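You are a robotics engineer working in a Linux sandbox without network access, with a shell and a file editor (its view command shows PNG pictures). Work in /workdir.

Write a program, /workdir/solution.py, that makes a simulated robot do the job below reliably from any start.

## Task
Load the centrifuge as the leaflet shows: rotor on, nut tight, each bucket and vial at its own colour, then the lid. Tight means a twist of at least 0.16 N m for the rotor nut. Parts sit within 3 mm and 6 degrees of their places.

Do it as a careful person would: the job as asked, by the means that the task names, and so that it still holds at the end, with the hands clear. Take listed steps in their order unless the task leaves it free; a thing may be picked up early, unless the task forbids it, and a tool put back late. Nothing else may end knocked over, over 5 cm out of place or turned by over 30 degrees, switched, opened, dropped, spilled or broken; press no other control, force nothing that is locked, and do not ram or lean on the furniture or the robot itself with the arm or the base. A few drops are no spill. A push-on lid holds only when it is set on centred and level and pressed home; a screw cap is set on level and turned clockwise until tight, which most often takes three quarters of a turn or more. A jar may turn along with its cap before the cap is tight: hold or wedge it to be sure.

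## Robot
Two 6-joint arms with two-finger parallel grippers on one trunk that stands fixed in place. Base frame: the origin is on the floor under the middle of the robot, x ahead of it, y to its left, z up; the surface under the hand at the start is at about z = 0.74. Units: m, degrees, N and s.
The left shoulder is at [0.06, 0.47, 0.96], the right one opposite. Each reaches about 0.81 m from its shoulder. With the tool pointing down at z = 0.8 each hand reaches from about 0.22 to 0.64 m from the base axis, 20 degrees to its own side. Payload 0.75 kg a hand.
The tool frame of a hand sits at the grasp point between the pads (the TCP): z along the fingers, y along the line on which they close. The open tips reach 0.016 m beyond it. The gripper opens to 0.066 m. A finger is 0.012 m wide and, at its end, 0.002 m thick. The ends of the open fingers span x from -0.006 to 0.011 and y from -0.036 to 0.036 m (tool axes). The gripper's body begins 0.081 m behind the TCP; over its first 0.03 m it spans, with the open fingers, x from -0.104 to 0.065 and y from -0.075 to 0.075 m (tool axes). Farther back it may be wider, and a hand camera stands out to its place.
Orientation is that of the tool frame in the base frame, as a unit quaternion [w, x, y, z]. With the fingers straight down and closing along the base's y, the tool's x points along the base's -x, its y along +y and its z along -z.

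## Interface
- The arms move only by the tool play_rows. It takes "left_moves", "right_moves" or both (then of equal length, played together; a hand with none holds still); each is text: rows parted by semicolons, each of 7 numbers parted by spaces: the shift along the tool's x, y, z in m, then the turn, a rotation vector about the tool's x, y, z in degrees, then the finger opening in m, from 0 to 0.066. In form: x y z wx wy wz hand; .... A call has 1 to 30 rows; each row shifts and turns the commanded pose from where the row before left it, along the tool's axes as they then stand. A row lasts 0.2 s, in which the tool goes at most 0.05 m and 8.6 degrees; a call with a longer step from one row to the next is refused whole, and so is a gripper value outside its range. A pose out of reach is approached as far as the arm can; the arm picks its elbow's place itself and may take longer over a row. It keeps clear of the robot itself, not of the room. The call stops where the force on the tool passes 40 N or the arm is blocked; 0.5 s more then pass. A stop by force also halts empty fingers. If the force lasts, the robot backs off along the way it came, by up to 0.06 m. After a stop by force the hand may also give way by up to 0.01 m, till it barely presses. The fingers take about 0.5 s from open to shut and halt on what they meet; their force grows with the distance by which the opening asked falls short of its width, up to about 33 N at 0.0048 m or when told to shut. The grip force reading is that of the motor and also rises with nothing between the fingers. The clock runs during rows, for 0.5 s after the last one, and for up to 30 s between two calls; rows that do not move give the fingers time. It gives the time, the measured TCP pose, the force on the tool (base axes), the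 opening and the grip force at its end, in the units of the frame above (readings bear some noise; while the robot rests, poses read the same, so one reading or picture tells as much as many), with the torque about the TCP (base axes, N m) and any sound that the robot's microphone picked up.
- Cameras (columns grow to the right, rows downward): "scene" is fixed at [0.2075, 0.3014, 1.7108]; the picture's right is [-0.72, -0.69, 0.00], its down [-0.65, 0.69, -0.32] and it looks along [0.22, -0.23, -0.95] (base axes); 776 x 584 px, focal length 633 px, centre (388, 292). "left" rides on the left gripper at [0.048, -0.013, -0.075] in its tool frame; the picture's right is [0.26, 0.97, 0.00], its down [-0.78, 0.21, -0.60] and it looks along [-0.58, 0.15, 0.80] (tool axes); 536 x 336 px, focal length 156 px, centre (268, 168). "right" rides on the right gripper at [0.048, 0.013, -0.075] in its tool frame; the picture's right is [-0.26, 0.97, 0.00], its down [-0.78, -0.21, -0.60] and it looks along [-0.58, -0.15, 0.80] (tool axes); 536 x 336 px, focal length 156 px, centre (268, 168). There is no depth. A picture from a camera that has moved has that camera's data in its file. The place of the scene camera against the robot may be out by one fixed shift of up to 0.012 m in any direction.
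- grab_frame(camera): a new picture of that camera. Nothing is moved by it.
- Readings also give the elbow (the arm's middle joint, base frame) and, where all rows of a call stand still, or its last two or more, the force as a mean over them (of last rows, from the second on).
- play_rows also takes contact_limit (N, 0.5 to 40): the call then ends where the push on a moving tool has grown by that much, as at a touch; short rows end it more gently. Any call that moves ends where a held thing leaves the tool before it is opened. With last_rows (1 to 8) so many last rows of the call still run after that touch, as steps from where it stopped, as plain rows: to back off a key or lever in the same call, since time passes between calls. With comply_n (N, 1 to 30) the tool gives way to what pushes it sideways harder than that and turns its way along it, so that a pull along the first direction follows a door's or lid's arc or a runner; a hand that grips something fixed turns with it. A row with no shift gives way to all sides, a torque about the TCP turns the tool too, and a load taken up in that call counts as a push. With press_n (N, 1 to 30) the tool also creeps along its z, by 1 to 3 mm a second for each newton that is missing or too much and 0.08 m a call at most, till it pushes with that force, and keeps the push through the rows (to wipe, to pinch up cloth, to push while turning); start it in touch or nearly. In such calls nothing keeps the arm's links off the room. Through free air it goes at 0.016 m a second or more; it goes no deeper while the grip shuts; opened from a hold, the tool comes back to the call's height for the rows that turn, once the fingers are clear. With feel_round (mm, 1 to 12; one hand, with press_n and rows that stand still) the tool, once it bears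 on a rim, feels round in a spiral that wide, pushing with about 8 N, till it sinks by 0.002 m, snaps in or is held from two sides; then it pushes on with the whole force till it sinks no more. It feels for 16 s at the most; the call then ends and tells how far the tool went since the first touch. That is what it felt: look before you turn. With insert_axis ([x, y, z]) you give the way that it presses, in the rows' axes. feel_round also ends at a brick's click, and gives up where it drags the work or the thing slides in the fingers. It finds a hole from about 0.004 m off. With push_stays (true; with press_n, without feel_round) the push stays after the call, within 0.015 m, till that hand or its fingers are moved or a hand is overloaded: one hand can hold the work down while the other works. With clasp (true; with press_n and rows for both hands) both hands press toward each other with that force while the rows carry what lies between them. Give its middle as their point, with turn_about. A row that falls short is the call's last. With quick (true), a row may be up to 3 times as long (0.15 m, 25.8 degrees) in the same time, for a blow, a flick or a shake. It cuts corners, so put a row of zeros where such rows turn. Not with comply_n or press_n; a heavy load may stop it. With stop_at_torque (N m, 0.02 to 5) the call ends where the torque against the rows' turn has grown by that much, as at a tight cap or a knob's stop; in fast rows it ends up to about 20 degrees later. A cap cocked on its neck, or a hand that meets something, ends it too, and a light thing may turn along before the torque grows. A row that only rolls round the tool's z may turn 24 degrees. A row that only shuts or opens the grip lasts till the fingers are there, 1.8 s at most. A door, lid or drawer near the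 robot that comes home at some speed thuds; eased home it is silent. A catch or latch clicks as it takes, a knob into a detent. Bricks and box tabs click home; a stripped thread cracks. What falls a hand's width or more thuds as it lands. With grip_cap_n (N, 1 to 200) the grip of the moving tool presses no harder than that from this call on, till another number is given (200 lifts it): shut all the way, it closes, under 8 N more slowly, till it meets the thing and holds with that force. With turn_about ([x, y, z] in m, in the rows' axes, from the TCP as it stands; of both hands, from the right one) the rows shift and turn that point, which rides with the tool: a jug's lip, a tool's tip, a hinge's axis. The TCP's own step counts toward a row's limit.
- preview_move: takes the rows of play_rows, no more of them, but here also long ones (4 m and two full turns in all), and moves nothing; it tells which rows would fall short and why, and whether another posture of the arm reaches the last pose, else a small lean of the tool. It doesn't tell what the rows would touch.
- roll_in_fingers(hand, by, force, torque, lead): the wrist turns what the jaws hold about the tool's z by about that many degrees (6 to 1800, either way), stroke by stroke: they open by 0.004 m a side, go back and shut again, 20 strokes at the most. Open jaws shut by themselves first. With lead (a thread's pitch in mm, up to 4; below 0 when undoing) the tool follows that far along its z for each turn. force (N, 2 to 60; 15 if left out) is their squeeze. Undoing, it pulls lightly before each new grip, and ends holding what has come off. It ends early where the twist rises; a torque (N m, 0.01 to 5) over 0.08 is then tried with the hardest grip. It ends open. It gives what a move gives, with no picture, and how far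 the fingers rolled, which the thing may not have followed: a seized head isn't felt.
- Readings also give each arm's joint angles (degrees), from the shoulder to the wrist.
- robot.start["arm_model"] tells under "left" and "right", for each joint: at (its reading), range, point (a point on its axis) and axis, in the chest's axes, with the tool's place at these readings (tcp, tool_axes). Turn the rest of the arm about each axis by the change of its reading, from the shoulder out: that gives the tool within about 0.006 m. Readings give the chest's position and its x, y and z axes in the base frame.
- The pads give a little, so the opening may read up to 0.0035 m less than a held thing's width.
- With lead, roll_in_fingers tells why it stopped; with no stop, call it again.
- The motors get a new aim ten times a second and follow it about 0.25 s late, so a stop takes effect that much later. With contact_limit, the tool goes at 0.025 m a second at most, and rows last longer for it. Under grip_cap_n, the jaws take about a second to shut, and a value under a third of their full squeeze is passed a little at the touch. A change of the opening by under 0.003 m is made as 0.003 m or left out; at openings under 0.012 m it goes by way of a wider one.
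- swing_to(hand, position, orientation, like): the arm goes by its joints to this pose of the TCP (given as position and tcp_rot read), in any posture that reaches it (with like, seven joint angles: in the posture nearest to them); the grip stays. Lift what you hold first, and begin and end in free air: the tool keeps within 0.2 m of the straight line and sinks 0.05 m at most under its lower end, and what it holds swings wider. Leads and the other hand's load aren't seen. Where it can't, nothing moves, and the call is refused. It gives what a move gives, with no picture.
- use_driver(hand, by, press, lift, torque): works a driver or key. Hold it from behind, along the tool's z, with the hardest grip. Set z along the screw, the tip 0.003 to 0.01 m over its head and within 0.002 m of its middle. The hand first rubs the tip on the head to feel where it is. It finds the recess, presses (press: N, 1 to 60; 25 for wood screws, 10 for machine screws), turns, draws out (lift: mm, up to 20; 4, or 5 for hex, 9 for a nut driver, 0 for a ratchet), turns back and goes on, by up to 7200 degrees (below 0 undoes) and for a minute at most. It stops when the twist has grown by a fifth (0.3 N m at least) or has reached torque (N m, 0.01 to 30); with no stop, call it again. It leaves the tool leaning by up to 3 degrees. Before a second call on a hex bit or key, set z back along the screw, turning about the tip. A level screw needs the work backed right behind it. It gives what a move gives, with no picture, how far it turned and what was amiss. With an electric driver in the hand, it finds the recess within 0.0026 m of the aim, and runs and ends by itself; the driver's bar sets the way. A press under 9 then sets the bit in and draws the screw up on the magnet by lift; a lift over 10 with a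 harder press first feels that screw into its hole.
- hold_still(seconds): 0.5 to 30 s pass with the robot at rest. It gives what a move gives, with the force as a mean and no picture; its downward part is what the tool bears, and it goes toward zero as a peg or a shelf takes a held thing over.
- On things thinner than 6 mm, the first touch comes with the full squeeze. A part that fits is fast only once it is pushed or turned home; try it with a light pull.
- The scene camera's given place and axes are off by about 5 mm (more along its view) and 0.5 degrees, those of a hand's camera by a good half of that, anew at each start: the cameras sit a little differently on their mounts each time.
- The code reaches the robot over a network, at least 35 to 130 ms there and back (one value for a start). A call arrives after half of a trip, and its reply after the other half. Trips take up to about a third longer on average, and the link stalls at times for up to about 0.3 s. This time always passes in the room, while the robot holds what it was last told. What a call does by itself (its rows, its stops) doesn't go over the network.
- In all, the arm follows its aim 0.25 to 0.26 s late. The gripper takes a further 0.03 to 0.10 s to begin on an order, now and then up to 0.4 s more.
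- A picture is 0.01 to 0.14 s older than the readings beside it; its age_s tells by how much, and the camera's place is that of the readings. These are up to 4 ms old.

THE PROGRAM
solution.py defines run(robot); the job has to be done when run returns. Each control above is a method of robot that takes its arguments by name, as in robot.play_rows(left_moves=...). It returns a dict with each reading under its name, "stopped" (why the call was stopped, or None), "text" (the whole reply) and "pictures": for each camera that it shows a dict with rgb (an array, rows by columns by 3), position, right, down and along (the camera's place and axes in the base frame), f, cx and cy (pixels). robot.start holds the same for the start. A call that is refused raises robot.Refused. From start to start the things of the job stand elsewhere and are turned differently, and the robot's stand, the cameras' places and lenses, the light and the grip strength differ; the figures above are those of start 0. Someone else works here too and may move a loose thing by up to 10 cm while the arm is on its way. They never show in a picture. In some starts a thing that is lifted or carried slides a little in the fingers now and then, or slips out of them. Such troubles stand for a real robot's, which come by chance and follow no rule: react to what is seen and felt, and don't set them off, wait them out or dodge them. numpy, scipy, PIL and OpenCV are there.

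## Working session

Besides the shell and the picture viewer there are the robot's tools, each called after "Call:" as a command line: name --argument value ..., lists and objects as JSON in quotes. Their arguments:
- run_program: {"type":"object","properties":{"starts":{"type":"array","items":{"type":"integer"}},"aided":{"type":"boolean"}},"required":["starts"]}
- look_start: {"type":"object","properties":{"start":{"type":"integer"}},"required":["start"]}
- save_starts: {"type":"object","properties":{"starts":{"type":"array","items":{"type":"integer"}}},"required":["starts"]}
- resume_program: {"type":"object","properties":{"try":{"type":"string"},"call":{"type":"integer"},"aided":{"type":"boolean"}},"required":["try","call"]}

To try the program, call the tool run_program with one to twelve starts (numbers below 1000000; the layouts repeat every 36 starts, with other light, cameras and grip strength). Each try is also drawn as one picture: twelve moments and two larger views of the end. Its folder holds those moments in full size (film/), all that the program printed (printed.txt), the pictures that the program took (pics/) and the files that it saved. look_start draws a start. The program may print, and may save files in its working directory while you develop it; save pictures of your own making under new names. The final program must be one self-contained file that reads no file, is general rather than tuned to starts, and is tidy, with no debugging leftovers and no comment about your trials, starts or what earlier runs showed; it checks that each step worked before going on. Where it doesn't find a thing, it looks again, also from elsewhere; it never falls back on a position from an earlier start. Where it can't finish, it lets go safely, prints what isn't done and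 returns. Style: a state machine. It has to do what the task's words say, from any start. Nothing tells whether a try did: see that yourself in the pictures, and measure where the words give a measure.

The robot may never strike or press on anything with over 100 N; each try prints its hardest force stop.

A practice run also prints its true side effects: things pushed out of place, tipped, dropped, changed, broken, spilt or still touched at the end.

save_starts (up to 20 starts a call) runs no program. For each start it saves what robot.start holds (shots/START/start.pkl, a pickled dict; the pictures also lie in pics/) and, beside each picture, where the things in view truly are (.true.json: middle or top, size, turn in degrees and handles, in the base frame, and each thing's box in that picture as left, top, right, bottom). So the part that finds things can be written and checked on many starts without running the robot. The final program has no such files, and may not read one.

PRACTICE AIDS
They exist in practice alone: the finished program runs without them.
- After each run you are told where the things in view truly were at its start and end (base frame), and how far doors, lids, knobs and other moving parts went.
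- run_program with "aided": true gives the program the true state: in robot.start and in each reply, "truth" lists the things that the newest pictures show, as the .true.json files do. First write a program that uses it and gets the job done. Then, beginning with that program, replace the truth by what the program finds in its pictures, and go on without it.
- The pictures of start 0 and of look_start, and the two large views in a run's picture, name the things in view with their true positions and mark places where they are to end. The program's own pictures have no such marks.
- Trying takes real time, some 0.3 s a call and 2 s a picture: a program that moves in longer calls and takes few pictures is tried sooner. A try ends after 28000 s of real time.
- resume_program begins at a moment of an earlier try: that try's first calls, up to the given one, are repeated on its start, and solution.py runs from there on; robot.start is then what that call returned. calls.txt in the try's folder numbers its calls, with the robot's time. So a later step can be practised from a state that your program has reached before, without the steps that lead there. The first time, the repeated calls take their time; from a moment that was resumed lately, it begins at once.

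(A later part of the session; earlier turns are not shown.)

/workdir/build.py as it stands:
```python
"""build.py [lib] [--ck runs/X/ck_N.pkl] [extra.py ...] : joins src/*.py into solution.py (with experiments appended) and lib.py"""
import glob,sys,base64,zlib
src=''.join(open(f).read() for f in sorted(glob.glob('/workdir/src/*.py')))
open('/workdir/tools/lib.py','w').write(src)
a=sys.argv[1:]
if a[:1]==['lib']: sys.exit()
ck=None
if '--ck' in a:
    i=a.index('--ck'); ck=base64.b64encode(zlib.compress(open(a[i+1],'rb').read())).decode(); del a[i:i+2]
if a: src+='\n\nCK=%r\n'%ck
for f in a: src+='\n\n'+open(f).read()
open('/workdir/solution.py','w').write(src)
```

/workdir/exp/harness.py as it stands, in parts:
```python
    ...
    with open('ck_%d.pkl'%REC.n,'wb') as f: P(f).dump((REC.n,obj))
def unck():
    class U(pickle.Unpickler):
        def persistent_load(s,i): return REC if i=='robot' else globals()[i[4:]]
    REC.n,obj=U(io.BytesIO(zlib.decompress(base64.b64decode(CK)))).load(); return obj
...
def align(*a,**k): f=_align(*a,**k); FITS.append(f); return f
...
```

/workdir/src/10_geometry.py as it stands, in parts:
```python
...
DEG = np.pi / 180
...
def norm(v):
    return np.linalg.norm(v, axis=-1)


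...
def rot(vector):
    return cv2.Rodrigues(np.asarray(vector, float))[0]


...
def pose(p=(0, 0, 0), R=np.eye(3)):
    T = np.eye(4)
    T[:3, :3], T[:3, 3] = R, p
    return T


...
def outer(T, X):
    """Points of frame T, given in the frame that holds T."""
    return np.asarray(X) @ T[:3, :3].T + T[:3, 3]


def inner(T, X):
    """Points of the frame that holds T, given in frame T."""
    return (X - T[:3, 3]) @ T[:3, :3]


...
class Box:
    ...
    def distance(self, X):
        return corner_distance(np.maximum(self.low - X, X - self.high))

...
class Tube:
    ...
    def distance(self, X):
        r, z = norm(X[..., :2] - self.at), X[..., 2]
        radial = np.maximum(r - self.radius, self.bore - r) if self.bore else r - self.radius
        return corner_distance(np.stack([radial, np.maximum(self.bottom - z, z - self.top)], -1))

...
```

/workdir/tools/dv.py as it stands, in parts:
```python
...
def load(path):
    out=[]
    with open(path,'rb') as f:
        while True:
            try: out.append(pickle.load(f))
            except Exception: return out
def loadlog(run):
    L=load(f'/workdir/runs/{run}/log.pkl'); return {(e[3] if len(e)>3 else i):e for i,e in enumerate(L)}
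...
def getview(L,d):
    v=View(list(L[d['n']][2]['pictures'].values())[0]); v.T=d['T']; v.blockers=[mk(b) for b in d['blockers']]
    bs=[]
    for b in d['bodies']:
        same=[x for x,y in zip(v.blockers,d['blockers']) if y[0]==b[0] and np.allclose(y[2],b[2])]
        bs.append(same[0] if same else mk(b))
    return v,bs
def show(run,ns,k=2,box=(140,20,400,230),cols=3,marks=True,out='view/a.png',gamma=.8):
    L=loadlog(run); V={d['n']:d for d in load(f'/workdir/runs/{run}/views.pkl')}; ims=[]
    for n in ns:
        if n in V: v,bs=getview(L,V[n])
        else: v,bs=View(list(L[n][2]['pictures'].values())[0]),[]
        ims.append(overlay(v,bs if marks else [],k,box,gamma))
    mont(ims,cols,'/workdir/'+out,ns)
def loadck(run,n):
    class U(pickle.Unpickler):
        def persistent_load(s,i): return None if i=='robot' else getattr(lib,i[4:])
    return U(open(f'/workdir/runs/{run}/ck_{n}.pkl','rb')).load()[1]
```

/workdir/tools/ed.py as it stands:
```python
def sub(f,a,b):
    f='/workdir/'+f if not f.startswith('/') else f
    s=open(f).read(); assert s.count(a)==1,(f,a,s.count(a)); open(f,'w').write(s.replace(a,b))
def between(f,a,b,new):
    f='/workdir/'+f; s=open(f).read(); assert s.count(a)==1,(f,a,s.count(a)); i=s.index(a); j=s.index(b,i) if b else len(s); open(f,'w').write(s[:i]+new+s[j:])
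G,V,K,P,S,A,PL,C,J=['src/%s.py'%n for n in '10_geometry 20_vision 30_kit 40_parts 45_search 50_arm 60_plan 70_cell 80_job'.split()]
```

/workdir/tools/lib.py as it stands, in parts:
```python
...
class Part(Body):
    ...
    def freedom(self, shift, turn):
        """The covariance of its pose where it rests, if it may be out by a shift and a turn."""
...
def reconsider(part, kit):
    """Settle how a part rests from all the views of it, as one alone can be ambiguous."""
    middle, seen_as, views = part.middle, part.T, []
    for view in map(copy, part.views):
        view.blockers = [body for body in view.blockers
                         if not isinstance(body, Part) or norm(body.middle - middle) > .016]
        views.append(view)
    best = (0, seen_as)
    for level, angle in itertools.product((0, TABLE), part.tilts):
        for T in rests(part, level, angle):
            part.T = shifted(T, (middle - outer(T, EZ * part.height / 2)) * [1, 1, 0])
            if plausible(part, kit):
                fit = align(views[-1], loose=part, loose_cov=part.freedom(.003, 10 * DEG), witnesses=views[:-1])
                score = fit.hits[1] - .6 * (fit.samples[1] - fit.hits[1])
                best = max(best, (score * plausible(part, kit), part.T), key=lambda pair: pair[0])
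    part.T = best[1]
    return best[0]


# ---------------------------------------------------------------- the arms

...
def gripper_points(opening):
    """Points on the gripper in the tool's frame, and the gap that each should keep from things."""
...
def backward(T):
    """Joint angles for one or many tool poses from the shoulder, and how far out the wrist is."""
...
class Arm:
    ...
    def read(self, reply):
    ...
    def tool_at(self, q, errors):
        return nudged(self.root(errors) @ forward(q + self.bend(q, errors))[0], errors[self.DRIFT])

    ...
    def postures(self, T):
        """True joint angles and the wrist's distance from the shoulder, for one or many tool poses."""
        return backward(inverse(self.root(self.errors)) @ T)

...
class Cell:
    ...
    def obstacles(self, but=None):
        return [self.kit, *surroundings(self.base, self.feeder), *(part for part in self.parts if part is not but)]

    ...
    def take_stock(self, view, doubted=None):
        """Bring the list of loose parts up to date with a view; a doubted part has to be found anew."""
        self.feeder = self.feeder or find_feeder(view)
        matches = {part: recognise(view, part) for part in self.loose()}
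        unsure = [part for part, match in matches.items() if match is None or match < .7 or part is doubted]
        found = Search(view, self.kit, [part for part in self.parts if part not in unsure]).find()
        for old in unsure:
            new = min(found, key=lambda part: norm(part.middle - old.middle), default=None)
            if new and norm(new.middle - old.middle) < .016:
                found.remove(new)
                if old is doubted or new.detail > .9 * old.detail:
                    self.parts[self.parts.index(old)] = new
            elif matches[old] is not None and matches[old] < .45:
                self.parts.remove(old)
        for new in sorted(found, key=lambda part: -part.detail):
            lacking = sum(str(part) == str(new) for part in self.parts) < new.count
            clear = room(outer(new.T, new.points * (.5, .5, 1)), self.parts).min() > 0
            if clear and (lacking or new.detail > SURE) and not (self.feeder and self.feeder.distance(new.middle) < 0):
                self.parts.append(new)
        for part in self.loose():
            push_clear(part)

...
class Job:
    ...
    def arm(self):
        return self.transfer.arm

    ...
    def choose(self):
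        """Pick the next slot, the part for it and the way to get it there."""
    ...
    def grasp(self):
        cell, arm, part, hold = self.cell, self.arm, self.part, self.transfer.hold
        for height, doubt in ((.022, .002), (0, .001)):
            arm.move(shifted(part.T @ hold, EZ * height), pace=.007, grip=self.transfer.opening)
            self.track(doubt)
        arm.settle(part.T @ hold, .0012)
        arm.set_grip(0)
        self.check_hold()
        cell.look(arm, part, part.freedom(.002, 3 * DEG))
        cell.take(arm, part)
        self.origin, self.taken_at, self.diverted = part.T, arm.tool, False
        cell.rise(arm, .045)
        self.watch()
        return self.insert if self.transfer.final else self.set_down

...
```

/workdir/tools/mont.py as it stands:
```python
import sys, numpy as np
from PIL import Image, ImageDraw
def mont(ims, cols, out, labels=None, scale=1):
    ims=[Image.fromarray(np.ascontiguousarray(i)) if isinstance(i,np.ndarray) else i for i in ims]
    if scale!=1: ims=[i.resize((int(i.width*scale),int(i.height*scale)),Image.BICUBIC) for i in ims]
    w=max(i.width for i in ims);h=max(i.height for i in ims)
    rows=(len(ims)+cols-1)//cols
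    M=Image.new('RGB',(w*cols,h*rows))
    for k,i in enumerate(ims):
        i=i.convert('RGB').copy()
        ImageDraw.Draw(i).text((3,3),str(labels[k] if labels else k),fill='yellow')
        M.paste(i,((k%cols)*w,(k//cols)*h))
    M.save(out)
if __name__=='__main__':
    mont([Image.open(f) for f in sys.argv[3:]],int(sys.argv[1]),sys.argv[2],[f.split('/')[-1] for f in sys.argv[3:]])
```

```bash
cd /workdir/tools; cat > e1.py <<'EOF'
from ed import *
sub(S,'''    part.T = best[1]
    return best[0]
''','''    part.T = best[1]
    fit = align(views[-1], loose=part, loose_cov=part.freedom(.0015, 2 * DEG))
    if fit.hits[1] < .55 * fit.samples[1]:
        part.T, part.views = seen_as, part.views[-1:]
''')
between(C,'        for old in unsure:','        for new in sorted(found','''        for old, match in matches.items():
            new = min(found, key=lambda part: norm(part.middle - old.middle), default=None)
            if old in unsure and new and norm(new.middle - old.middle) < .016:
                found.remove(new)
                kept = new if old is doubted or new.detail > .9 * old.detail else old
            elif match is None:
                continue
            elif match < .45:
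                self.parts.remove(old)
                continue
            else:
                kept = old
            self.parts[self.parts.index(old)], kept.views = kept, [*old.views[-3:], view]
            if old is doubted and (kept.lying or isinstance(kept, Nut)):
                reconsider(kept, self.kit)
''')
sub(C,'''                self.parts.append(new)
''','''                self.parts.append(new)
                new.views = [view]
''')
sub(J,'''        cell, arm, part, hold = self.cell, self.arm, self.part, self.transfer.hold
''','''        cell, arm, part, hold = self.cell, self.arm, self.part, self.transfer.hold
        part.views = []
''')
s=open('/workdir/exp/harness.py').read()
s=s.replace("def unck():","Part.__getstate__=lambda s:{**s.__dict__,'views':[]}\ndef unck():")
open('/workdir/exp/harness.py','w').write(s)
EOF
python e1.py; cd ..; python build.py lib; cd tools; python sum.py 027_start199 | tail -12 | cut -c1-300;  awk '$1>=328 && $1<=334 || $1>=368 && $1<=430' ../runs/027_start199/trace.txt | cut -c1-220
```

```text
400 red vial t88 L68/64.7 STAGE !!408: the left arm was stopped in row 5 (left hand): the force on the tool 
410 SURVEY
416 red vial t89 L-75/41.9 STAGE !!426: the left arm was stopped in row 4 (left hand): the force on the tool 
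428 SURVEY
435 red vial t90 R-0/49.5 STAGE slid[ 1.9 0. -3.1][0. 9.9 0. ] slid[ 0. -0. -0.7][-0. 9.8 -0. ]
461 red vial t87 R-67/8.6 STAGE
463 red vial t91 R90/17.8 STAGE slid[-1.7 -0.3 6.6][-0. -5. -0.2]
485 red vial R7/0.1 slid[-5.2 -0.6 -1.8][ 0.2 -6.6 -0. ] slid[ 6.9 0.3 -0.5][-0.5 6.8 0. ] (-0.2 -0.1 35) (0.4 -0.6 2)
510 blue vial R30/2.8 slid[ 0.9 0.8 -0.7][-0.9 1.6 0.5] (-0.7 0.3 36) (-0.5 -1.2 4)
540 lid t2 L38/5.3 slid[-0.1 0.4 0.4][-0.3 0. 0.3] (0.3 -0.6 2) slid[ 1.3 -0.1 -0.8][ 0. 1.9 -0. ] (1.0 -1.7 2)
567 FINISH
568 END real 2291 of 2552 ['the red vial
328   look 30/76 d[-0.5  0.3 -0.9]0.4 vial 66/83 [0.6 1.6 0. ]0.0 z55.0
328 == choose t572 
328 == approach t572 red vial[-68.  78.  85.] t0 d825
328   plan right lean 15 cost 0.3 op32 [34.8 40.7 69. ] 0.003 True
331   look 326/422 d[-0.2 -0.4  0.3]0.2
331   stock - [] + []
331 == grasp t584 
332   move err [ 0.7 -2.1 -4.9] 0.5 F [1.2 2.6 2.7] tq-0.01 op31.4
333   look 278/358 d[-0.2  0.2  0.1]0.1 vial 25/96 [-0.1  2.6  0. ]0.0 z55.0
333 SETBACK the red vial is not where it was
333 == recover t587 
368   look 443/487 d[ 0.4  0.1 -0.1]0.1 vial 38/47 [-0.4 -0.4  0.1]1.2 z69.1
368 == choose t634 
368 == approach t634 red vial[-50. 109.   8.] t89 d400
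368   plan left lean -0 cost 57.5 op66 [-125.    30.2    7.8] 0.0 False
371   look 91/92 d[ 0.2 -1.   0.2]0.2
371   stock - [] + []
371 == grasp t653 
372   move err [ 0.2  0.1 -2. ] 0.3 F [ 0.8 -2.5  3.2] tq-0.12 op65.9
373   look 66/70 d[ 0.3 -0.2  0.6]0.1 vial 59/72 [-0.1  0.4 -0.7]0.6 z7.3
374   move err [-0.1  0.3  0.4] 0.4 F [ 1.8 -1.9 10.4] tq-0.31 op65.9
375   look 55/60 d[-0.1 -0.1  0.3]0.1 vial 55/76 [ 0.2  0.4 -0.9]1.8 z6.4
377   look 52/59 d[ 0.2 -0.2  0.1]0.1 vial 41/73 [-1.8  0.3  1. ]1.3 z7.4
378   move err [ 1.5 -0.1 -1.2] 0.3 F [ 0.  -0.2 -7.5] tq0.07 op58.8
379   look 63/80 d[-0.2  0.1 -0.2]0.0
379     held 48/110 93/111[0. 0. 0.][0. 0. 0.] SLID[ 2.7  0.2 -1.8][-0.   8.7 -0. ]
379 == set_down t662 
381   look 99/117 d[-2.5  2.5  2.2]0.1
381     held 89/111 88/110[-0.6  0.1 -0.7][0. 0. 0.] off[-8.   3.5 28.8]t87.8
382   move err [-1.2 -0.  -2.7] 0.3 F [-4.3 21.9  3.5] tq-0.15 op58.8
383   look 48/54 d[-0.4  0.3 -0.5]0.1
383     held 68/111 71/110[-0.6 -0.  -0.7][0. 0. 0.] off[-1.5  0.2  8.8]t88.0
384   STAB err [-0.7  0.7  5.3] 0.5 F [-5.5 18.9  8.9] tq0.21 op58.8
385   look 41/47 d[-0.2  0.  -0.2]0.0
385     held 70/111 77/110[-0.6  0.  -0.7][0. 0. 0.] off[-0.7  0.7  3.2]t88.2
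386    !! [('left hand out of reach, approached as far as the arm can', 'row 3 (row 3: joint 2 at its end (1 is at the shoulder); short by 0.004 m and 0.0 degrees)')]
386 SETBACK the left arm could not reach its aim
386 == recover t674 
387 == put_aside t675 
388   move err [ 0.5  2.  -5.8] 0.6 F [  5.5 -22.1  -7.2] tq-0.19 op58.8
389   look 125/181 d[ 1.6 -0.7 -0.4]0.4
389     held 59/111 67/111[0. 0. 0.][0. 0. 0.] SLID[-0.9  0.  -0.4][ 0.  -1.9  0. ]
389 == put_back t676 
391    !! [('stopped', 'stopped in row 6 (left hand): the force on the tool passed its limit at 53 N (the readings are from after the stop); the commanded pose is now the measured one'), ('stopped in row 6 (left hand)', 
392 == recover t686 
394   move err [ 5.8 -5.9 12.2] 2.0 F [ 0.2  0.  -7.5] tq0.10 op65.9
394 == survey t690 
398   stock - ['red vial[-51. 110.   8.] t89 d0'] + ['red vial[-46. 126.   8.] t88 d503']
398 == review t698 
400   look 366/472 d[-0.   0.4  0. ]0.1
400 == search t704 
400 == choose t704 
400 == approach t704 red vial[-46. 126.   8.] t88 d503
400   plan left lean 68 cost 64.7 op24 [-87.2 174.   26.7] 0.0 False
403   look 209/212 d[-0.  -1.   0.4]0.2
403   stock - [] + []
403 == grasp t722 
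404   move err [ 2.   2.7 -1.1] 0.6 F [-0.7  1.7  5.4] tq-0.09 op24.1
405   look 136/151 d[ 0.1 -0.4 -0.2]0.1 vial 85/106 [-0.   0.2  1.1]1.3 z8.3
406   move err [ 7.1 -2.7 18.8] 3.7 F [-15.6  19.4  21.1] tq0.17 op24.1
407   look 113/131 d[-0.4  0.6  0.4]0.1 vial 82/102 [-0.  -0.   0.1]1.4 z8.4
408    !! [('stopped', 'stopped in row 5 (left hand): the force on the tool passed its limit at 40 N (the readings are from after the stop); the commanded pose is now the measured one'), ('stopped in row 5 (left hand)', 
408 SETBACK the left arm was stopped in row 5 (left hand): the force on the tool passed its limit at 40 N (the readings are from after the stop); the commanded pose is now the measured one
408 == recover t731 
410   move err [-2.5 -5.4 -3.1] 2.3 F [ 0.4 -0.7 -6. ] tq0.13 op31.1
410 == survey t734 
414   stock - [] + []
414 == review t740 
416   look 362/470 d[0.  0.5 0. ]0.2
416 == search t745 
416 == choose t745 
416 == approach t745 red vial[-47. 126.   9.] t89 d517
416   plan left lean -75 cost 41.9 op24 [-68.  78.  55.] 0.0 False
420   look 44/45 d[ 0.8 -0.8 -0.5]0.5
420   stock - [] + []
420 == grasp t767 
421   move err [ 0.3 -0.2 -2.3] 0.3 F [ 0.5 -1.   3. ] tq-0.09 op24.1
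422   look 21/21 d[ 0.2  0.3 -0.2]0.0 vial 65/71 [-0.2 -1.5 -1.9]2.4 z6.9
423   move err [ 7.5 -3.4 15.9] 2.5 F [-0.2  3.9 19.7] tq-0.03 op24.4
424   look 20/20 d[-0.5  0.1  0.3]0.1 vial 38/50 [0.3 0.5 0. ]1.7 z7.0
425   move err [ 6.9 -2.1 16.3] 2.0 F [-18.1  21.8  24.8] tq0.34 op24.1
426    !! [('stopped', 'stopped in row 4 (left hand): the force on the tool passed its limit at 40 N (the readings are from after the stop); the commanded pose is now the measured one'), ('stopped in row 4 (left hand)', 
426 SETBACK the left arm was stopped in row 4 (left hand): the force on the tool passed its limit at 40 N (the readings are from after the stop); the commanded pose is now the measured one
426 == recover t776 
428   move err [-7.1 -0.  -9.7] 1.8 F [ 0.5 -0.3 -6.2] tq0.09 op31.1
428 == survey t779 
```

```bash
cd /workdir/tools; python -c "
from dv import *
show('027_start199',[328,331,333,405,407,422,424,375,385],k=1,box=(0,0,536,336),cols=3)"; cat > t1.py <<'EOF'
from dv import *
for n in (400,416):
    j=loadck('027_start199',n); c=j.cell; j.choose(); g=j.transfer; p=j.part
    T=p.T@g.hold; pts,mg=gripper_points(g.opening); X=outer(T,pts)
    print(n,g.arm.side,g.cost,p.middle*1000,p.T[:3,2],'tool',T[:3,3]*1000,'z',T[:3,2],'x',T[:3,0],'q',g.arm.postures(T)[0]/DEG)
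    for b in c.obstacles(p):
        for s in b.solids:
            d=s.distance(inner(b.T,X)); k=np.argmin(d-mg)
            if d[k]-mg[k]<.004: print('   ',type(b).__name__,type(s).__name__,getattr(s,'low',None),'%.1f'%(d[k]*1000),pts[k]*1000,X[k]*1000)
EOF
python t1.py
```

```text
400 left 64.71086696577727 [-46.23 126.25   8.33] [0.99 0.11 0.04] tool [-16.04 130.94  17.26] z [-0.32 -0.2  -0.93] x [-0.94 -0.04  0.34] q [-43.93  58.71  53.74 -23.08  73.18 -44.15]
    Kit Box [-0.16 -0.3  -0.01] -0.3 [-2.1 14.5 15.5] [-20.54 142.16  -0.31]
    Kit Box [-0.09 -0.1   0.  ] 0.2 [-21.3 -39.8 -38. ] [ 20.31 100.24  52.16]
    Kit Tube None 4.6 [  3.5 -76.  -80. ] [ 14.23  72.16 105.68]
    Kit Tube None 6.1 [ 23. -76. -80.] [ -4.11  71.44 112.25]
    Lid Tube None 6.2 [-21.3  39.8 -38. ] [ 12.31 178.21  38.32]
416 left 41.86953024995894 [-46.7  125.81   9.28] [0.99 0.12 0.02] tool [-22.63 130.38  19.4 ] z [-0.22 -0.2  -0.95] x [ 0.97  0.07 -0.24] q [-46.06  53.78  62.09 -19.32  64.82 133.06]
    Kit Box [-0.16 -0.3  -0.01] 0.3 [  7.4 -14.5  15.5] [-20.52 142.01   0.28]
    Kit Box [-0.09 -0.1   0.  ] 1.5 [ 26.5  39.8 -38. ] [ 15.92 100.75  56.35]
    Kit Tube None 2.7 [  3.5  76.  -80. ] [  7.01  72.06 108.33]
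    Kit Tube None 3.0 [-16.  76. -80.] [-11.87  70.74 112.99]
```

View /workdir/view/a.png

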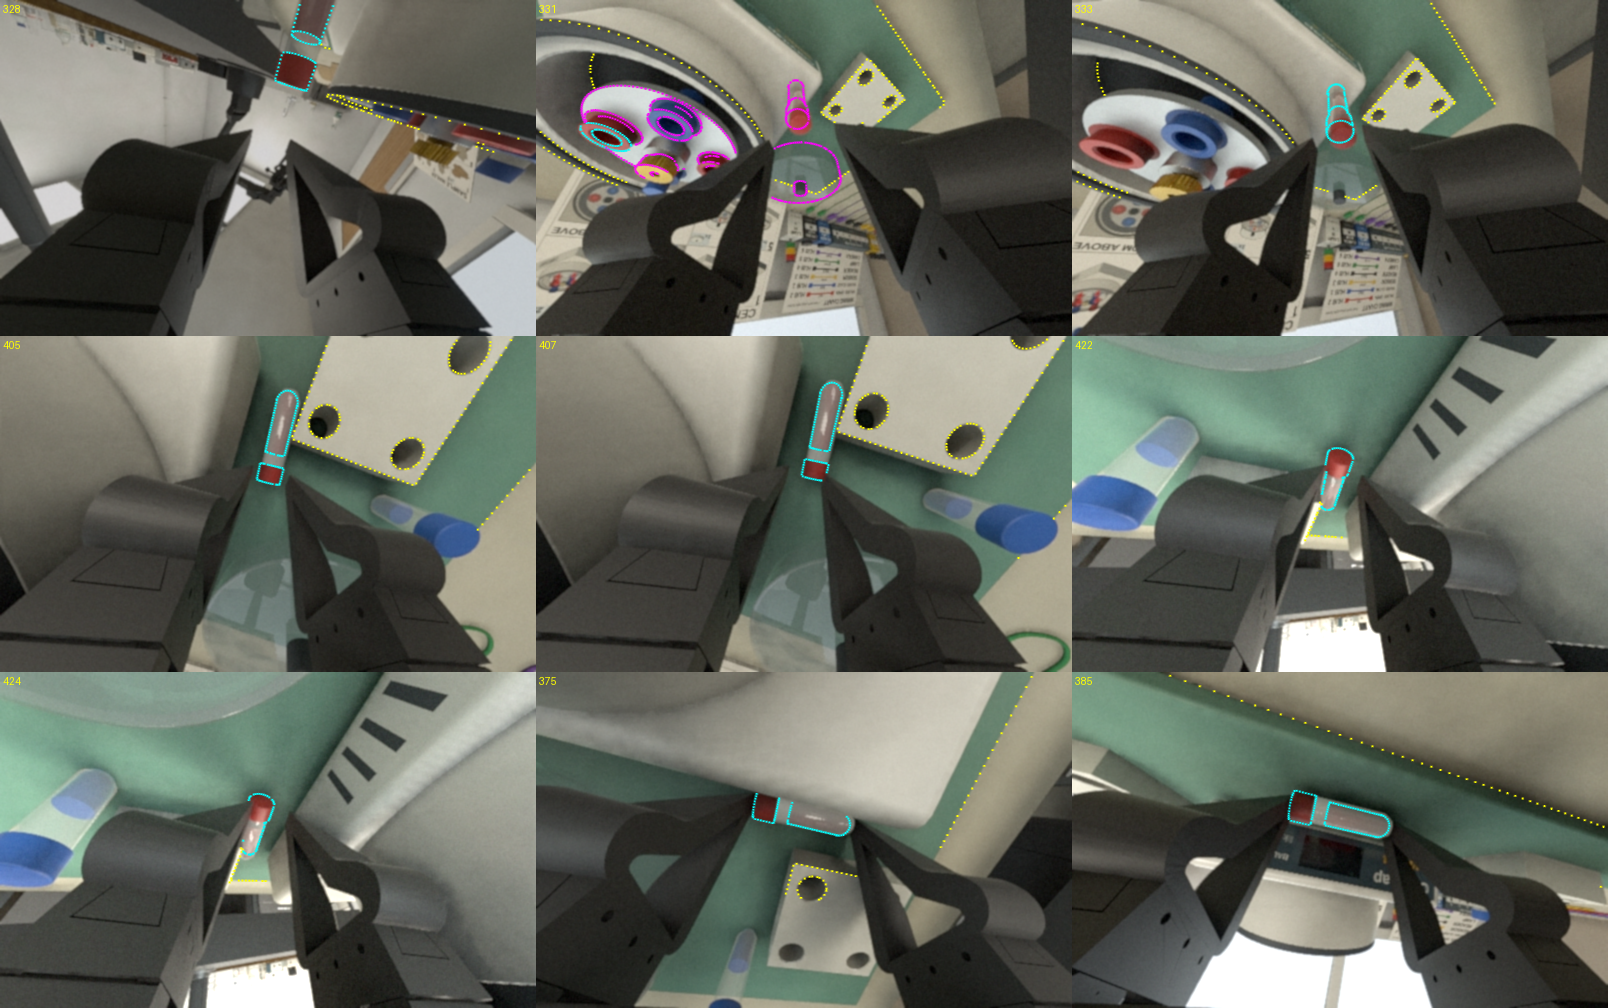

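```bash
cd /workdir/tools; cat > t1.py <<'EOF'
from dv import *
for run,ns in (('027_start199',(331,333)),('025_start163',(349,351,353))):
  L=loadlog(run); V=load(f'/workdir/runs/{run}/views.pkl')
  for n in ns:
    for sd in (.002,.003,.005,.008):
        d=[d for d in V if d['n']==n][-1]; v,bs=getview(L,d); p=[b for b in bs if getattr(b,'kind','')=='vial' and .05<b.T[2,3]<.06][0]
        v.blockers=[b for b in v.blockers if not isinstance(b,Part) or norm(b.middle-p.middle)>.01]
        out=[]
        T0=p.T
        for seed in range(4):
            p.T=T0; f=align(v,loose=p,loose_cov=p.freedom(sd,.05),seed=seed); out.append('%d/%d %s'%(f.hits[1],f.samples[1],(p.T[:2,3]*1000).round(1)))
        print(run,n,sd,out)
EOF
python t1.py; awk '$1>=420 && $1<=440' ../runs/027_start207/trace.txt | cut -c1-200;  awk '$1>=28 && $1<=46' ../runs/027_start243/trace.txt | cut -c1-200
```

```text
027_start199 331 0.002 ['49/83 [-64.1  83.4]', '50/83 [-64.1  83.4]', '49/83 [-64.1  83.4]', '49/83 [-64.2  83.4]']
027_start199 331 0.003 ['49/83 [-64.1  83.5]', '47/83 [-64.1  83.5]', '49/83 [-64.1  83.5]', '47/83 [-64.1  83.5]']
027_start199 331 0.005 ['46/83 [-64.1  83.5]', '46/83 [-64.   83.5]', '47/83 [-64.1  83.5]', '47/83 [-64.1  83.5]']
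027_start199 331 0.008 ['47/83 [-64.1  83.5]', '46/83 [-64.   83.5]', '47/83 [-64.1  83.5]', '47/83 [-64.1  83.5]']
027_start199 333 0.002 ['48/96 [-63.9  83.7]', '47/96 [-63.9  83.7]', '48/96 [-63.9  83.7]', '48/96 [-63.9  83.7]']
027_start199 333 0.003 ['47/96 [-63.8  83.8]', '46/96 [-63.9  83.7]', '47/96 [-63.9  83.7]', '46/96 [-63.9  83.8]']
027_start199 333 0.005 ['47/96 [-63.8  83.8]', '47/96 [-63.9  83.7]', '47/96 [-63.8  83.8]', '48/96 [-63.9  83.8]']
027_start199 333 0.008 ['46/96 [-63.9  83.8]', '46/96 [-63.9  83.7]', '46/96 [-63.8  83.8]', '46/96 [-63.8  83.8]']
025_start163 349 0.002 ['50/80 [-62.8 -80.2]', '50/80 [-62.8 -80.2]', '50/80 [-62.8 -80.2]', '50/80 [-62.8 -80.2]']
025_start163 349 0.003 ['50/80 [-62.8 -80.2]', '50/80 [-62.8 -80.1]', '50/80 [-62.8 -80.1]', '50/80 [-62.8 -80.1]']
025_start163 349 0.005 ['50/80 [-62.8 -80.1]', '50/80 [-62.8 -80.1]', '50/80 [-62.8 -80.1]', '50/80 [-62.8 -80.1]']
025_start163 349 0.008 ['50/80 [-62.8 -80.1]', '50/80 [-62.8 -80.1]', '50/80 [-62.8 -80.1]', '50/80 [-62.8 -80.1]']
025_start163 351 0.002 ['56/92 [-62.4 -79.9]', '55/92 [-62.4 -79.9]', '56/92 [-62.4 -79.9]', '55/92 [-62.4 -79.9]']
025_start163 351 0.003 ['55/92 [-62.4 -79.9]', '56/92 [-62.4 -79.9]', '55/92 [-62.4 -79.9]', '55/92 [-62.4 -79.9]']
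025_start163 351 0.005 ['56/92 [-62.4 -79.9]', '55/92 [-62.4 -79.9]', '56/92 [-62.4 -79.9]', '55/92 [-62.4 -79.9]']
025_start163 351 0.008 ['56/92 [-62.4 -79.9]', '56/92 [-62.4 -79.9]', '55/92 [-62.4 -79.9]', '56/92 [-62.4 -79.9]']
025_start163 353 0.002 ['59/107 [-61.9 -79.6]', '61/107 [-61.9 -79.6]', '61/107 [-61.9 -79.6]', '61/107 [-61.9 -79.6]']
025_start163 353 0.003 ['61/107 [-61.9 -79.6]', '61/107 [-61.9 -79.6]', '60/107 [-61.9 -79.6]', '60/107 [-61.8 -79.6]']
025_start163 353 0.005 ['60/107 [-61.9 -79.6]', '61/107 [-61.9 -79.6]', '60/107 [-61.9 -79.6]', '61/107 [-61.9 -79.6]']
025_start163 353 0.008 ['61/107 [-61.9 -79.6]', '61/107 [-61.9 -79.6]', '60/107 [-61.8 -79.6]', '61/107 [-61.9 -79.6]']
420   move err [-0.2  0.1 -0.3] 0.1 F [ 14.7 -11.7   0.3] tq-0.04 op16.6
421   look 607/658 d[-0.   0.1  0.1]0.1 bucket 51/54 [-0. -0.  0.]0.0 z66.1
421     held 70/95 71/95[ 0.5 -0.   0.1][ 0.2  0.5 -0. ] off[-0.2  0.1 60.8]t0.2
422   move err [-1.7 -0.4 -2.1] 0.2 F [ 2.5 -2.1  3.3] tq-0.04 op16.6
423   move err [-0.9  1.3 -2.7] 0.5 F [-8.8  5.5 -0.7] tq-0.02 op16.6
424   look 553/626 d[0.2 0.  0.8]0.1
424     held 69/95 72/95[0.3 0.  0.1][ 0.1  0.3 -0. ] off[-0.8  1.6 46.2]t0.3
425   STAB err [0.8 0.1 0.3] 0.1 F [ 2.5 -2.7  3.5] tq-0.08 op16.6
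426   look 535/631 d[-0.1 -0.  -0.1]0.0
426     held 67/94 68/95[ 0.3 -0.1  0.1][ 0.2  0.3 -0. ] off[ 0.6  0.1 36.2]t0.1
427   STAB err [-0.2 -1.   1.6] 0.5 F [ 2.2 -0.3  4. ] tq-0.05 op16.6
428   look 500/572 d[0.4 0.1 0.1]0.1
428     held 31/48 37/49[0. 0. 0.][0. 0. 0.] SLID[ 2.4  0.3 -0.2][-0.2  2.6  0. ] off[-1.7  0.3  4.8]t2.5
428 == release t665 
430   move err [ 0.9 -2.1  2.2] 0.4 F [-1.2 -0.4 -4.9] tq0.04 op24.6
430 == check t668 blue vial[-7.  1. 99.] t0 d883
431   look 612/666 d[-0.1 -0.3 -0.5]0.1 vial 8/46 [-1.1 -1.8 -0.4]1.5 z69.0
431 SETBACK the blue vial did not stay where it was put
431 == recover t668 
433   move err [0.1 0.2 4. ] 0.4 F [-2.8  2.5 -3.8] tq0.03 op31.5
433 == survey t672 
437   stock - [] + []
437 == review t678 
440   look 608/649 d[0.7 0.7 0.5]0.2
440 == search t689 
440 == choose t689 
440 == approach t689 lid[ 67. 210.  28.] t0 d365
440   plan left lean 15 cost 0.4 op40 [ 35.    0.  104.5] -0.003 True
 28   look 19/20 d[-1.7 -0.4  0. ]0.1
 28     held 397/448 399/448[-0.1  0.  -0. ][ 0.2 -0.2  0. ] off[-3.8 -5.8 19.7]t1.2
 29   move err [ 1.   0.1 -1.8] 0.1 F [-3.3 -4.5  0.2] tq-0.05 op31.1
 30   look 19/19 d[-0.1 -0.  -0. ]0.0
 30     held 392/448 392/448[-0.  0. -0.][ 0.1 -0.1  0. ] off[ 0.9  0.1 10.2]t0.1
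 31   STAB err [1.5 0.3 2.8] 0.4 F [-0.5 -2.1  4.5] tq-0.07 op31.1
 32   look 19/19 d[-0.1 -0.   0.1]0.0
 32     held 394/447 395/447[ 0.   0.  -0.1][ 0.1  0.  -0. ] off[1.5 0.4 0.9]t0.3
 32 == release t56 
 34   move err [0.9 1.4 5.9] 0.8 F [ 1.   2.2 -6.1] tq0.01 op39.1
 34 == check t60 rotor[-150.    0.   12.] t0 d1081
 35   look 39/42 d[ 0.3  1.2 -1. ]0.3 rotor 439/483 [0.5 1.2 0. ]0.0 z0.0
 35 == choose t60 
 35 == approach t60 rotor[-150.    2.   12.] t0 d1081
 35   plan left lean 15 cost 0.7 op46 [35.  0. 93.] 0.0 True
 38   look 116/121 d[-3.3 -4.7  0.1]1.1
 38   stock - ['rotor[-150.    2.   12.] t0 d0'] + []
 38 == choose t70 
 38 == survey t70 
 42   stock - [] + ['rotor[-149.    1.   12.] t0 d537']
 42 == review t89 
 44   look 307/334 d[ 0.7 -0.6 -2.4]1.2
 44 == search t96 
 44 == choose t96 
 44 == approach t96 rotor[-149.    1.   12.] t0 d537
 44   plan left lean 15 cost 0.7 op46 [35.  0. 93.] 0.0 True
 46   look 116/118 d[-1.  -0.6  0.5]0.4
 46   stock - [] + []
 46 == grasp t100 
```

```bash
cd /workdir/tools; python sum.py 027_start214 | sed -n 4,12p | cut -c1-300; awk '$1>=355 && $1<=372' ../runs/027_start214/trace.txt | cut -c1-200
```

```text
48 rotor nut L30/4.6 slid[ 0.5 -0.1 -1.3][-0.1 0.2 0.1] (0.3 -0.2 7) (0.4 -0.2 7)
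73 TIGHTEN stop@301 stop@309
311 SURVEY
317 blue bucket R38/9.1 slid[ 0.3 0.4 -0.9][-0.5 -0.7 0.4] (-0.4 -1.9 24) (-0.2 -0.7 14)
343 red bucket R0/6.9 STAGE
363 red bucket L23/1.9  - [red bucket[-125 -46 23] t0 d0] + [red bucket[-124 -131 12] t84 d350]
367 red bucket R0/6.9 STAGE
387 red bucket L23/1.9  - [red bucket[-124 -131 12] t84 d350] + [red bucket[-126 -154 12] t84 d251] (0.6 -0.5 30) (1.0 -0.0 7)
412 red bucket t84 R75/13.5 STAGE  - [red bucket[-126 -154 12] t84 d0] + [red bucket[-125 -150 14] t82 d750]
356   look 136/168 d[-0.3 -0.1  0.3]0.2
356     held 93/122 89/124[ 0.1 -0.1 -0.2][-0.1  0.1 -0. ] off[-3.7  0.2 25. ]t0.8
357   move err [-1.2 -1.1 -2.4] 0.3 F [ 0.4 -0.1  3.6] tq-0.05 op27.5
358   look 110/139 d[ 0.1 -0.  -0.1]0.0
358     held 88/122 88/124[ 0.1 -0.  -0.2][-0.1  0.1 -0. ] off[-1.4 -1.3  9.6]t0.3
359   STAB err [ 0.2 -0.8  2.9] 0.3 F [-2.8 -3.4  8.8] tq-0.08 op27.5
360   look 101/137 d[-0.3 -0.1  0. ]0.0
360     held 84/122 86/124[ 0.1 -0.1 -0.3][-0.1  0.1 -0. ] off[ 0.2 -1.1  0.9]t0.3
360 == release t546 
362   move err [ 0.6 -0.2  2.6] 0.5 F [ 1.5  2.8 -5.6] tq0.00 op35.5
362 == check t549 red bucket[-125.  -46.   23.] t0 d877
363   look 148/190 d[ 0.4 -0.4 -0.3]0.1 bucket 103/112 [-0.1  0.   0. ]0.0 z0.0
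363 == choose t549 
363 == approach t549 red bucket[-125.  -46.   23.] t0 d877
363   plan left lean 23 cost 1.9 op43 [34.4 40.5 66. ] 0.005 True
367   look 98/105 d[-0.6 -0.6  0.6]0.1
367   stock - ['red bucket[-125.  -46.   23.] t0 d0'] + ['red bucket[-124. -131.   12.] t84 d350']
367 == choose t563 
367 == approach t563 red bucket[ -29. -161.   23.] t0 d728
367   plan right lean 0 cost 6.9 op43 [-125.  -45.    0.] 0.0 False
370   look 154/190 d[ 0.9 -1.1 -1.3]0.3
370   stock - [] + []
370 == grasp t587 
371   move err [ 0.2 -2.8 -1.2] 0.3 F [0.6 1.  4. ] tq-0.04 op43.4
372   look 146/187 d[-0.  -0.2 -0.1]0.0 bucket 73/108 [ 0.2 -0.   0. ]0.0 z-0.0
```

```bash
cd /workdir/tools; cat > path.py <<'EOF'
from dv import *
run,ck,n1=sys.argv[1],int(sys.argv[2]),int(sys.argv[3])
j=loadck(run,ck); c=j.cell; L=loadlog(run)
for n in range(ck+1,n1+1):
    name,k,r=L[n][:3]
    if name!='play_rows': print(n,name); continue
    a=c.arms[0 if 'left_moves' in k else 1]; rows=[list(map(float,x.split())) for x in k[a.side+'_moves'].split(';')]
    print(n,a.side,len(rows))
    for row in rows:
        a.command=a.command@pose(row[:3],rot(np.array(row[3:6])*DEG)); q=backward(a.command)[0]; T=a.tool_at(q,a.errors)
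        X=outer(T,gripper_points(row[6])[0]); d=[(b.distance(X).min(),str(b) if isinstance(b,Part) else type(b).__name__) for b in c.obstacles()]
        print('   ',(T[:3,3]*1000).round(),'z',T[:3,2],'%.0f %s'%(min(d)[0]*1000,min(d)[1]))
    a.read(r)
EOF
python path.py 027_start214 363 366; python -c "
from dv import *
show('027_start214',[363,367,370,391],k=1,box=(0,0,536,336),cols=2,marks=False)"
```

```text
364 right 19
    [-121.  -36.  142.] z [ 0.03  0.04 -1.  ] 53 Kit
    [-121.  -36.  142.] z [ 0.03  0.04 -1.  ] 53 Kit
    [-109.  -69.  158.] z [ 0.02  0.03 -1.  ] 64 Kit
    [-98. -99. 177.] z [ 0.02  0.03 -1.  ] 84 Kit
    [ -90. -130.  195.] z [ 0.02  0.03 -1.  ] 107 Kit
    [ -85. -161.  211.] z [ 0.02  0.03 -1.  ] 131 Kit
    [ -84. -192.  227.] z [ 0.03  0.03 -1.  ] 157 Kit
    [ -85. -223.  241.] z [ 0.03  0.03 -1.  ] 186 Kit
    [ -89. -253.  254.] z [ 0.03  0.03 -1.  ] 201 Obstacle
    [ -96. -282.  265.] z [ 0.03  0.03 -1.  ] 204 Obstacle
    [-105. -310.  276.] z [ 0.03  0.03 -1.  ] 211 Obstacle
    [-117. -336.  284.] z [ 0.03  0.02 -1.  ] 223 Obstacle
    [-131. -361.  291.] z [ 0.03  0.02 -1.  ] 236 Obstacle
    [-146. -384.  297.] z [ 0.03  0.02 -1.  ] 249 Obstacle
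    [-164. -404.  301.] z [ 0.03  0.02 -1.  ] 249 Obstacle
    [-182. -423.  304.] z [ 0.03  0.02 -1.  ] 240 Obstacle
    [-202. -439.  305.] z [ 0.03  0.02 -1.  ] 229 Obstacle
    [-222. -453.  305.] z [ 0.03  0.02 -1.  ] 218 Obstacle
    [-222. -453.  305.] z [ 0.03  0.02 -1.  ] 218 Obstacle
365 left 30
    [-237.  676.  300.] z [-0.01  0.03 -1.  ] 193 Obstacle
    [-210.  671.  300.] z [ 0.    0.04 -1.  ] 204 Obstacle
    [-183.  663.  298.] z [ 0.02  0.05 -1.  ] 218 Obstacle
    [-156.  652.  296.] z [ 0.04  0.05 -1.  ] 233 Obstacle
    [-130.  637.  294.] z [ 0.06  0.06 -1.  ] 249 Obstacle
    [-104.  620.  291.] z [ 0.08  0.06 -1.  ] 267 Obstacle
    [-80. 600. 288.] z [ 0.09  0.05 -0.99] 252 Obstacle
    [-57. 577. 284.] z [ 0.11  0.05 -0.99] 231 Obstacle
    [-35. 550. 280.] z [ 0.13  0.04 -0.99] 213 Obstacle
    [-16. 522. 275.] z [ 0.15  0.03 -0.99] 196 Obstacle
    [  1. 490. 269.] z [ 0.17  0.02 -0.99] 182 Obstacle
    [ 15. 456. 263.] z [ 0.19  0.   -0.98] 171 Obstacle
    [ 27. 420. 257.] z [ 0.2  -0.02 -0.98] 163 Obstacle
    [ 35. 382. 250.] z [ 0.21 -0.04 -0.98] 158 Obstacle
    [ 39. 343. 243.] z [ 0.23 -0.06 -0.97] 157 Obstacle
    [ 40. 303. 235.] z [ 0.23 -0.08 -0.97] 159 Obstacle
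    [ 38. 262. 227.] z [ 0.24 -0.11 -0.96] 158 lid
    [ 31. 220. 218.] z [ 0.24 -0.14 -0.96] 136 Kit
    [ 20. 178. 209.] z [ 0.25 -0.16 -0.96] 103 Kit
    [  5. 137. 200.] z [ 0.24 -0.19 -0.95] 77 Kit
    [ -4. 117. 195.] z [ 0.24 -0.21 -0.95] 69 Kit
    [-13.  96. 190.] z [ 0.24 -0.22 -0.95] 61 Kit
    [-25.  77. 185.] z [ 0.23 -0.24 -0.94] 56 Kit
    [-36.  57. 180.] z [ 0.23 -0.25 -0.94] 51 Kit
    [-50.  38. 174.] z [ 0.22 -0.27 -0.94] 46 Kit
    [-63.  20. 169.] z [ 0.22 -0.28 -0.93] 41 Kit
    [-78.   2. 164.] z [ 0.21 -0.3  -0.93] 35 Kit
    [-93. -16. 158.] z [ 0.2  -0.31 -0.93] 31 Kit
    [-110.  -33.  153.] z [ 0.19 -0.33 -0.93] 37 Kit
    [-127.  -49.  147.] z [ 0.19 -0.34 -0.92] 50 Kit
366 left 4
    [-127.  -49.  147.] z [ 0.19 -0.34 -0.92] 50 Kit
    [-129.  -47.  118.] z [ 0.18 -0.33 -0.93] 41 Kit
    [-129.  -46.   95.] z [ 0.18 -0.33 -0.93] 27 Kit
    [-129.  -46.   95.] z [ 0.18 -0.33 -0.93] 27 KitTraceback (most recent call last):
  File "<string>", line 3, in <module>
    show('027_start214',[363,367,370,391],k=1,box=(0,0,536,336),cols=2,marks=False)
    ~~~~^^^^^^^^^^^^^^^^^^^^^^^^^^^^^^^^^^^^^^^^^^^^^^^^^^^^^^^^^^^^^^^^^^^^^^^^^^^
  File "/workdir/tools/dv.py", line 58, in show
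    else: v,bs=View(list(L[n][2]['pictures'].values())[0]),[]
                         ~~~~~~~^^^^^^^^^^^^
KeyError: 'pictures'
```

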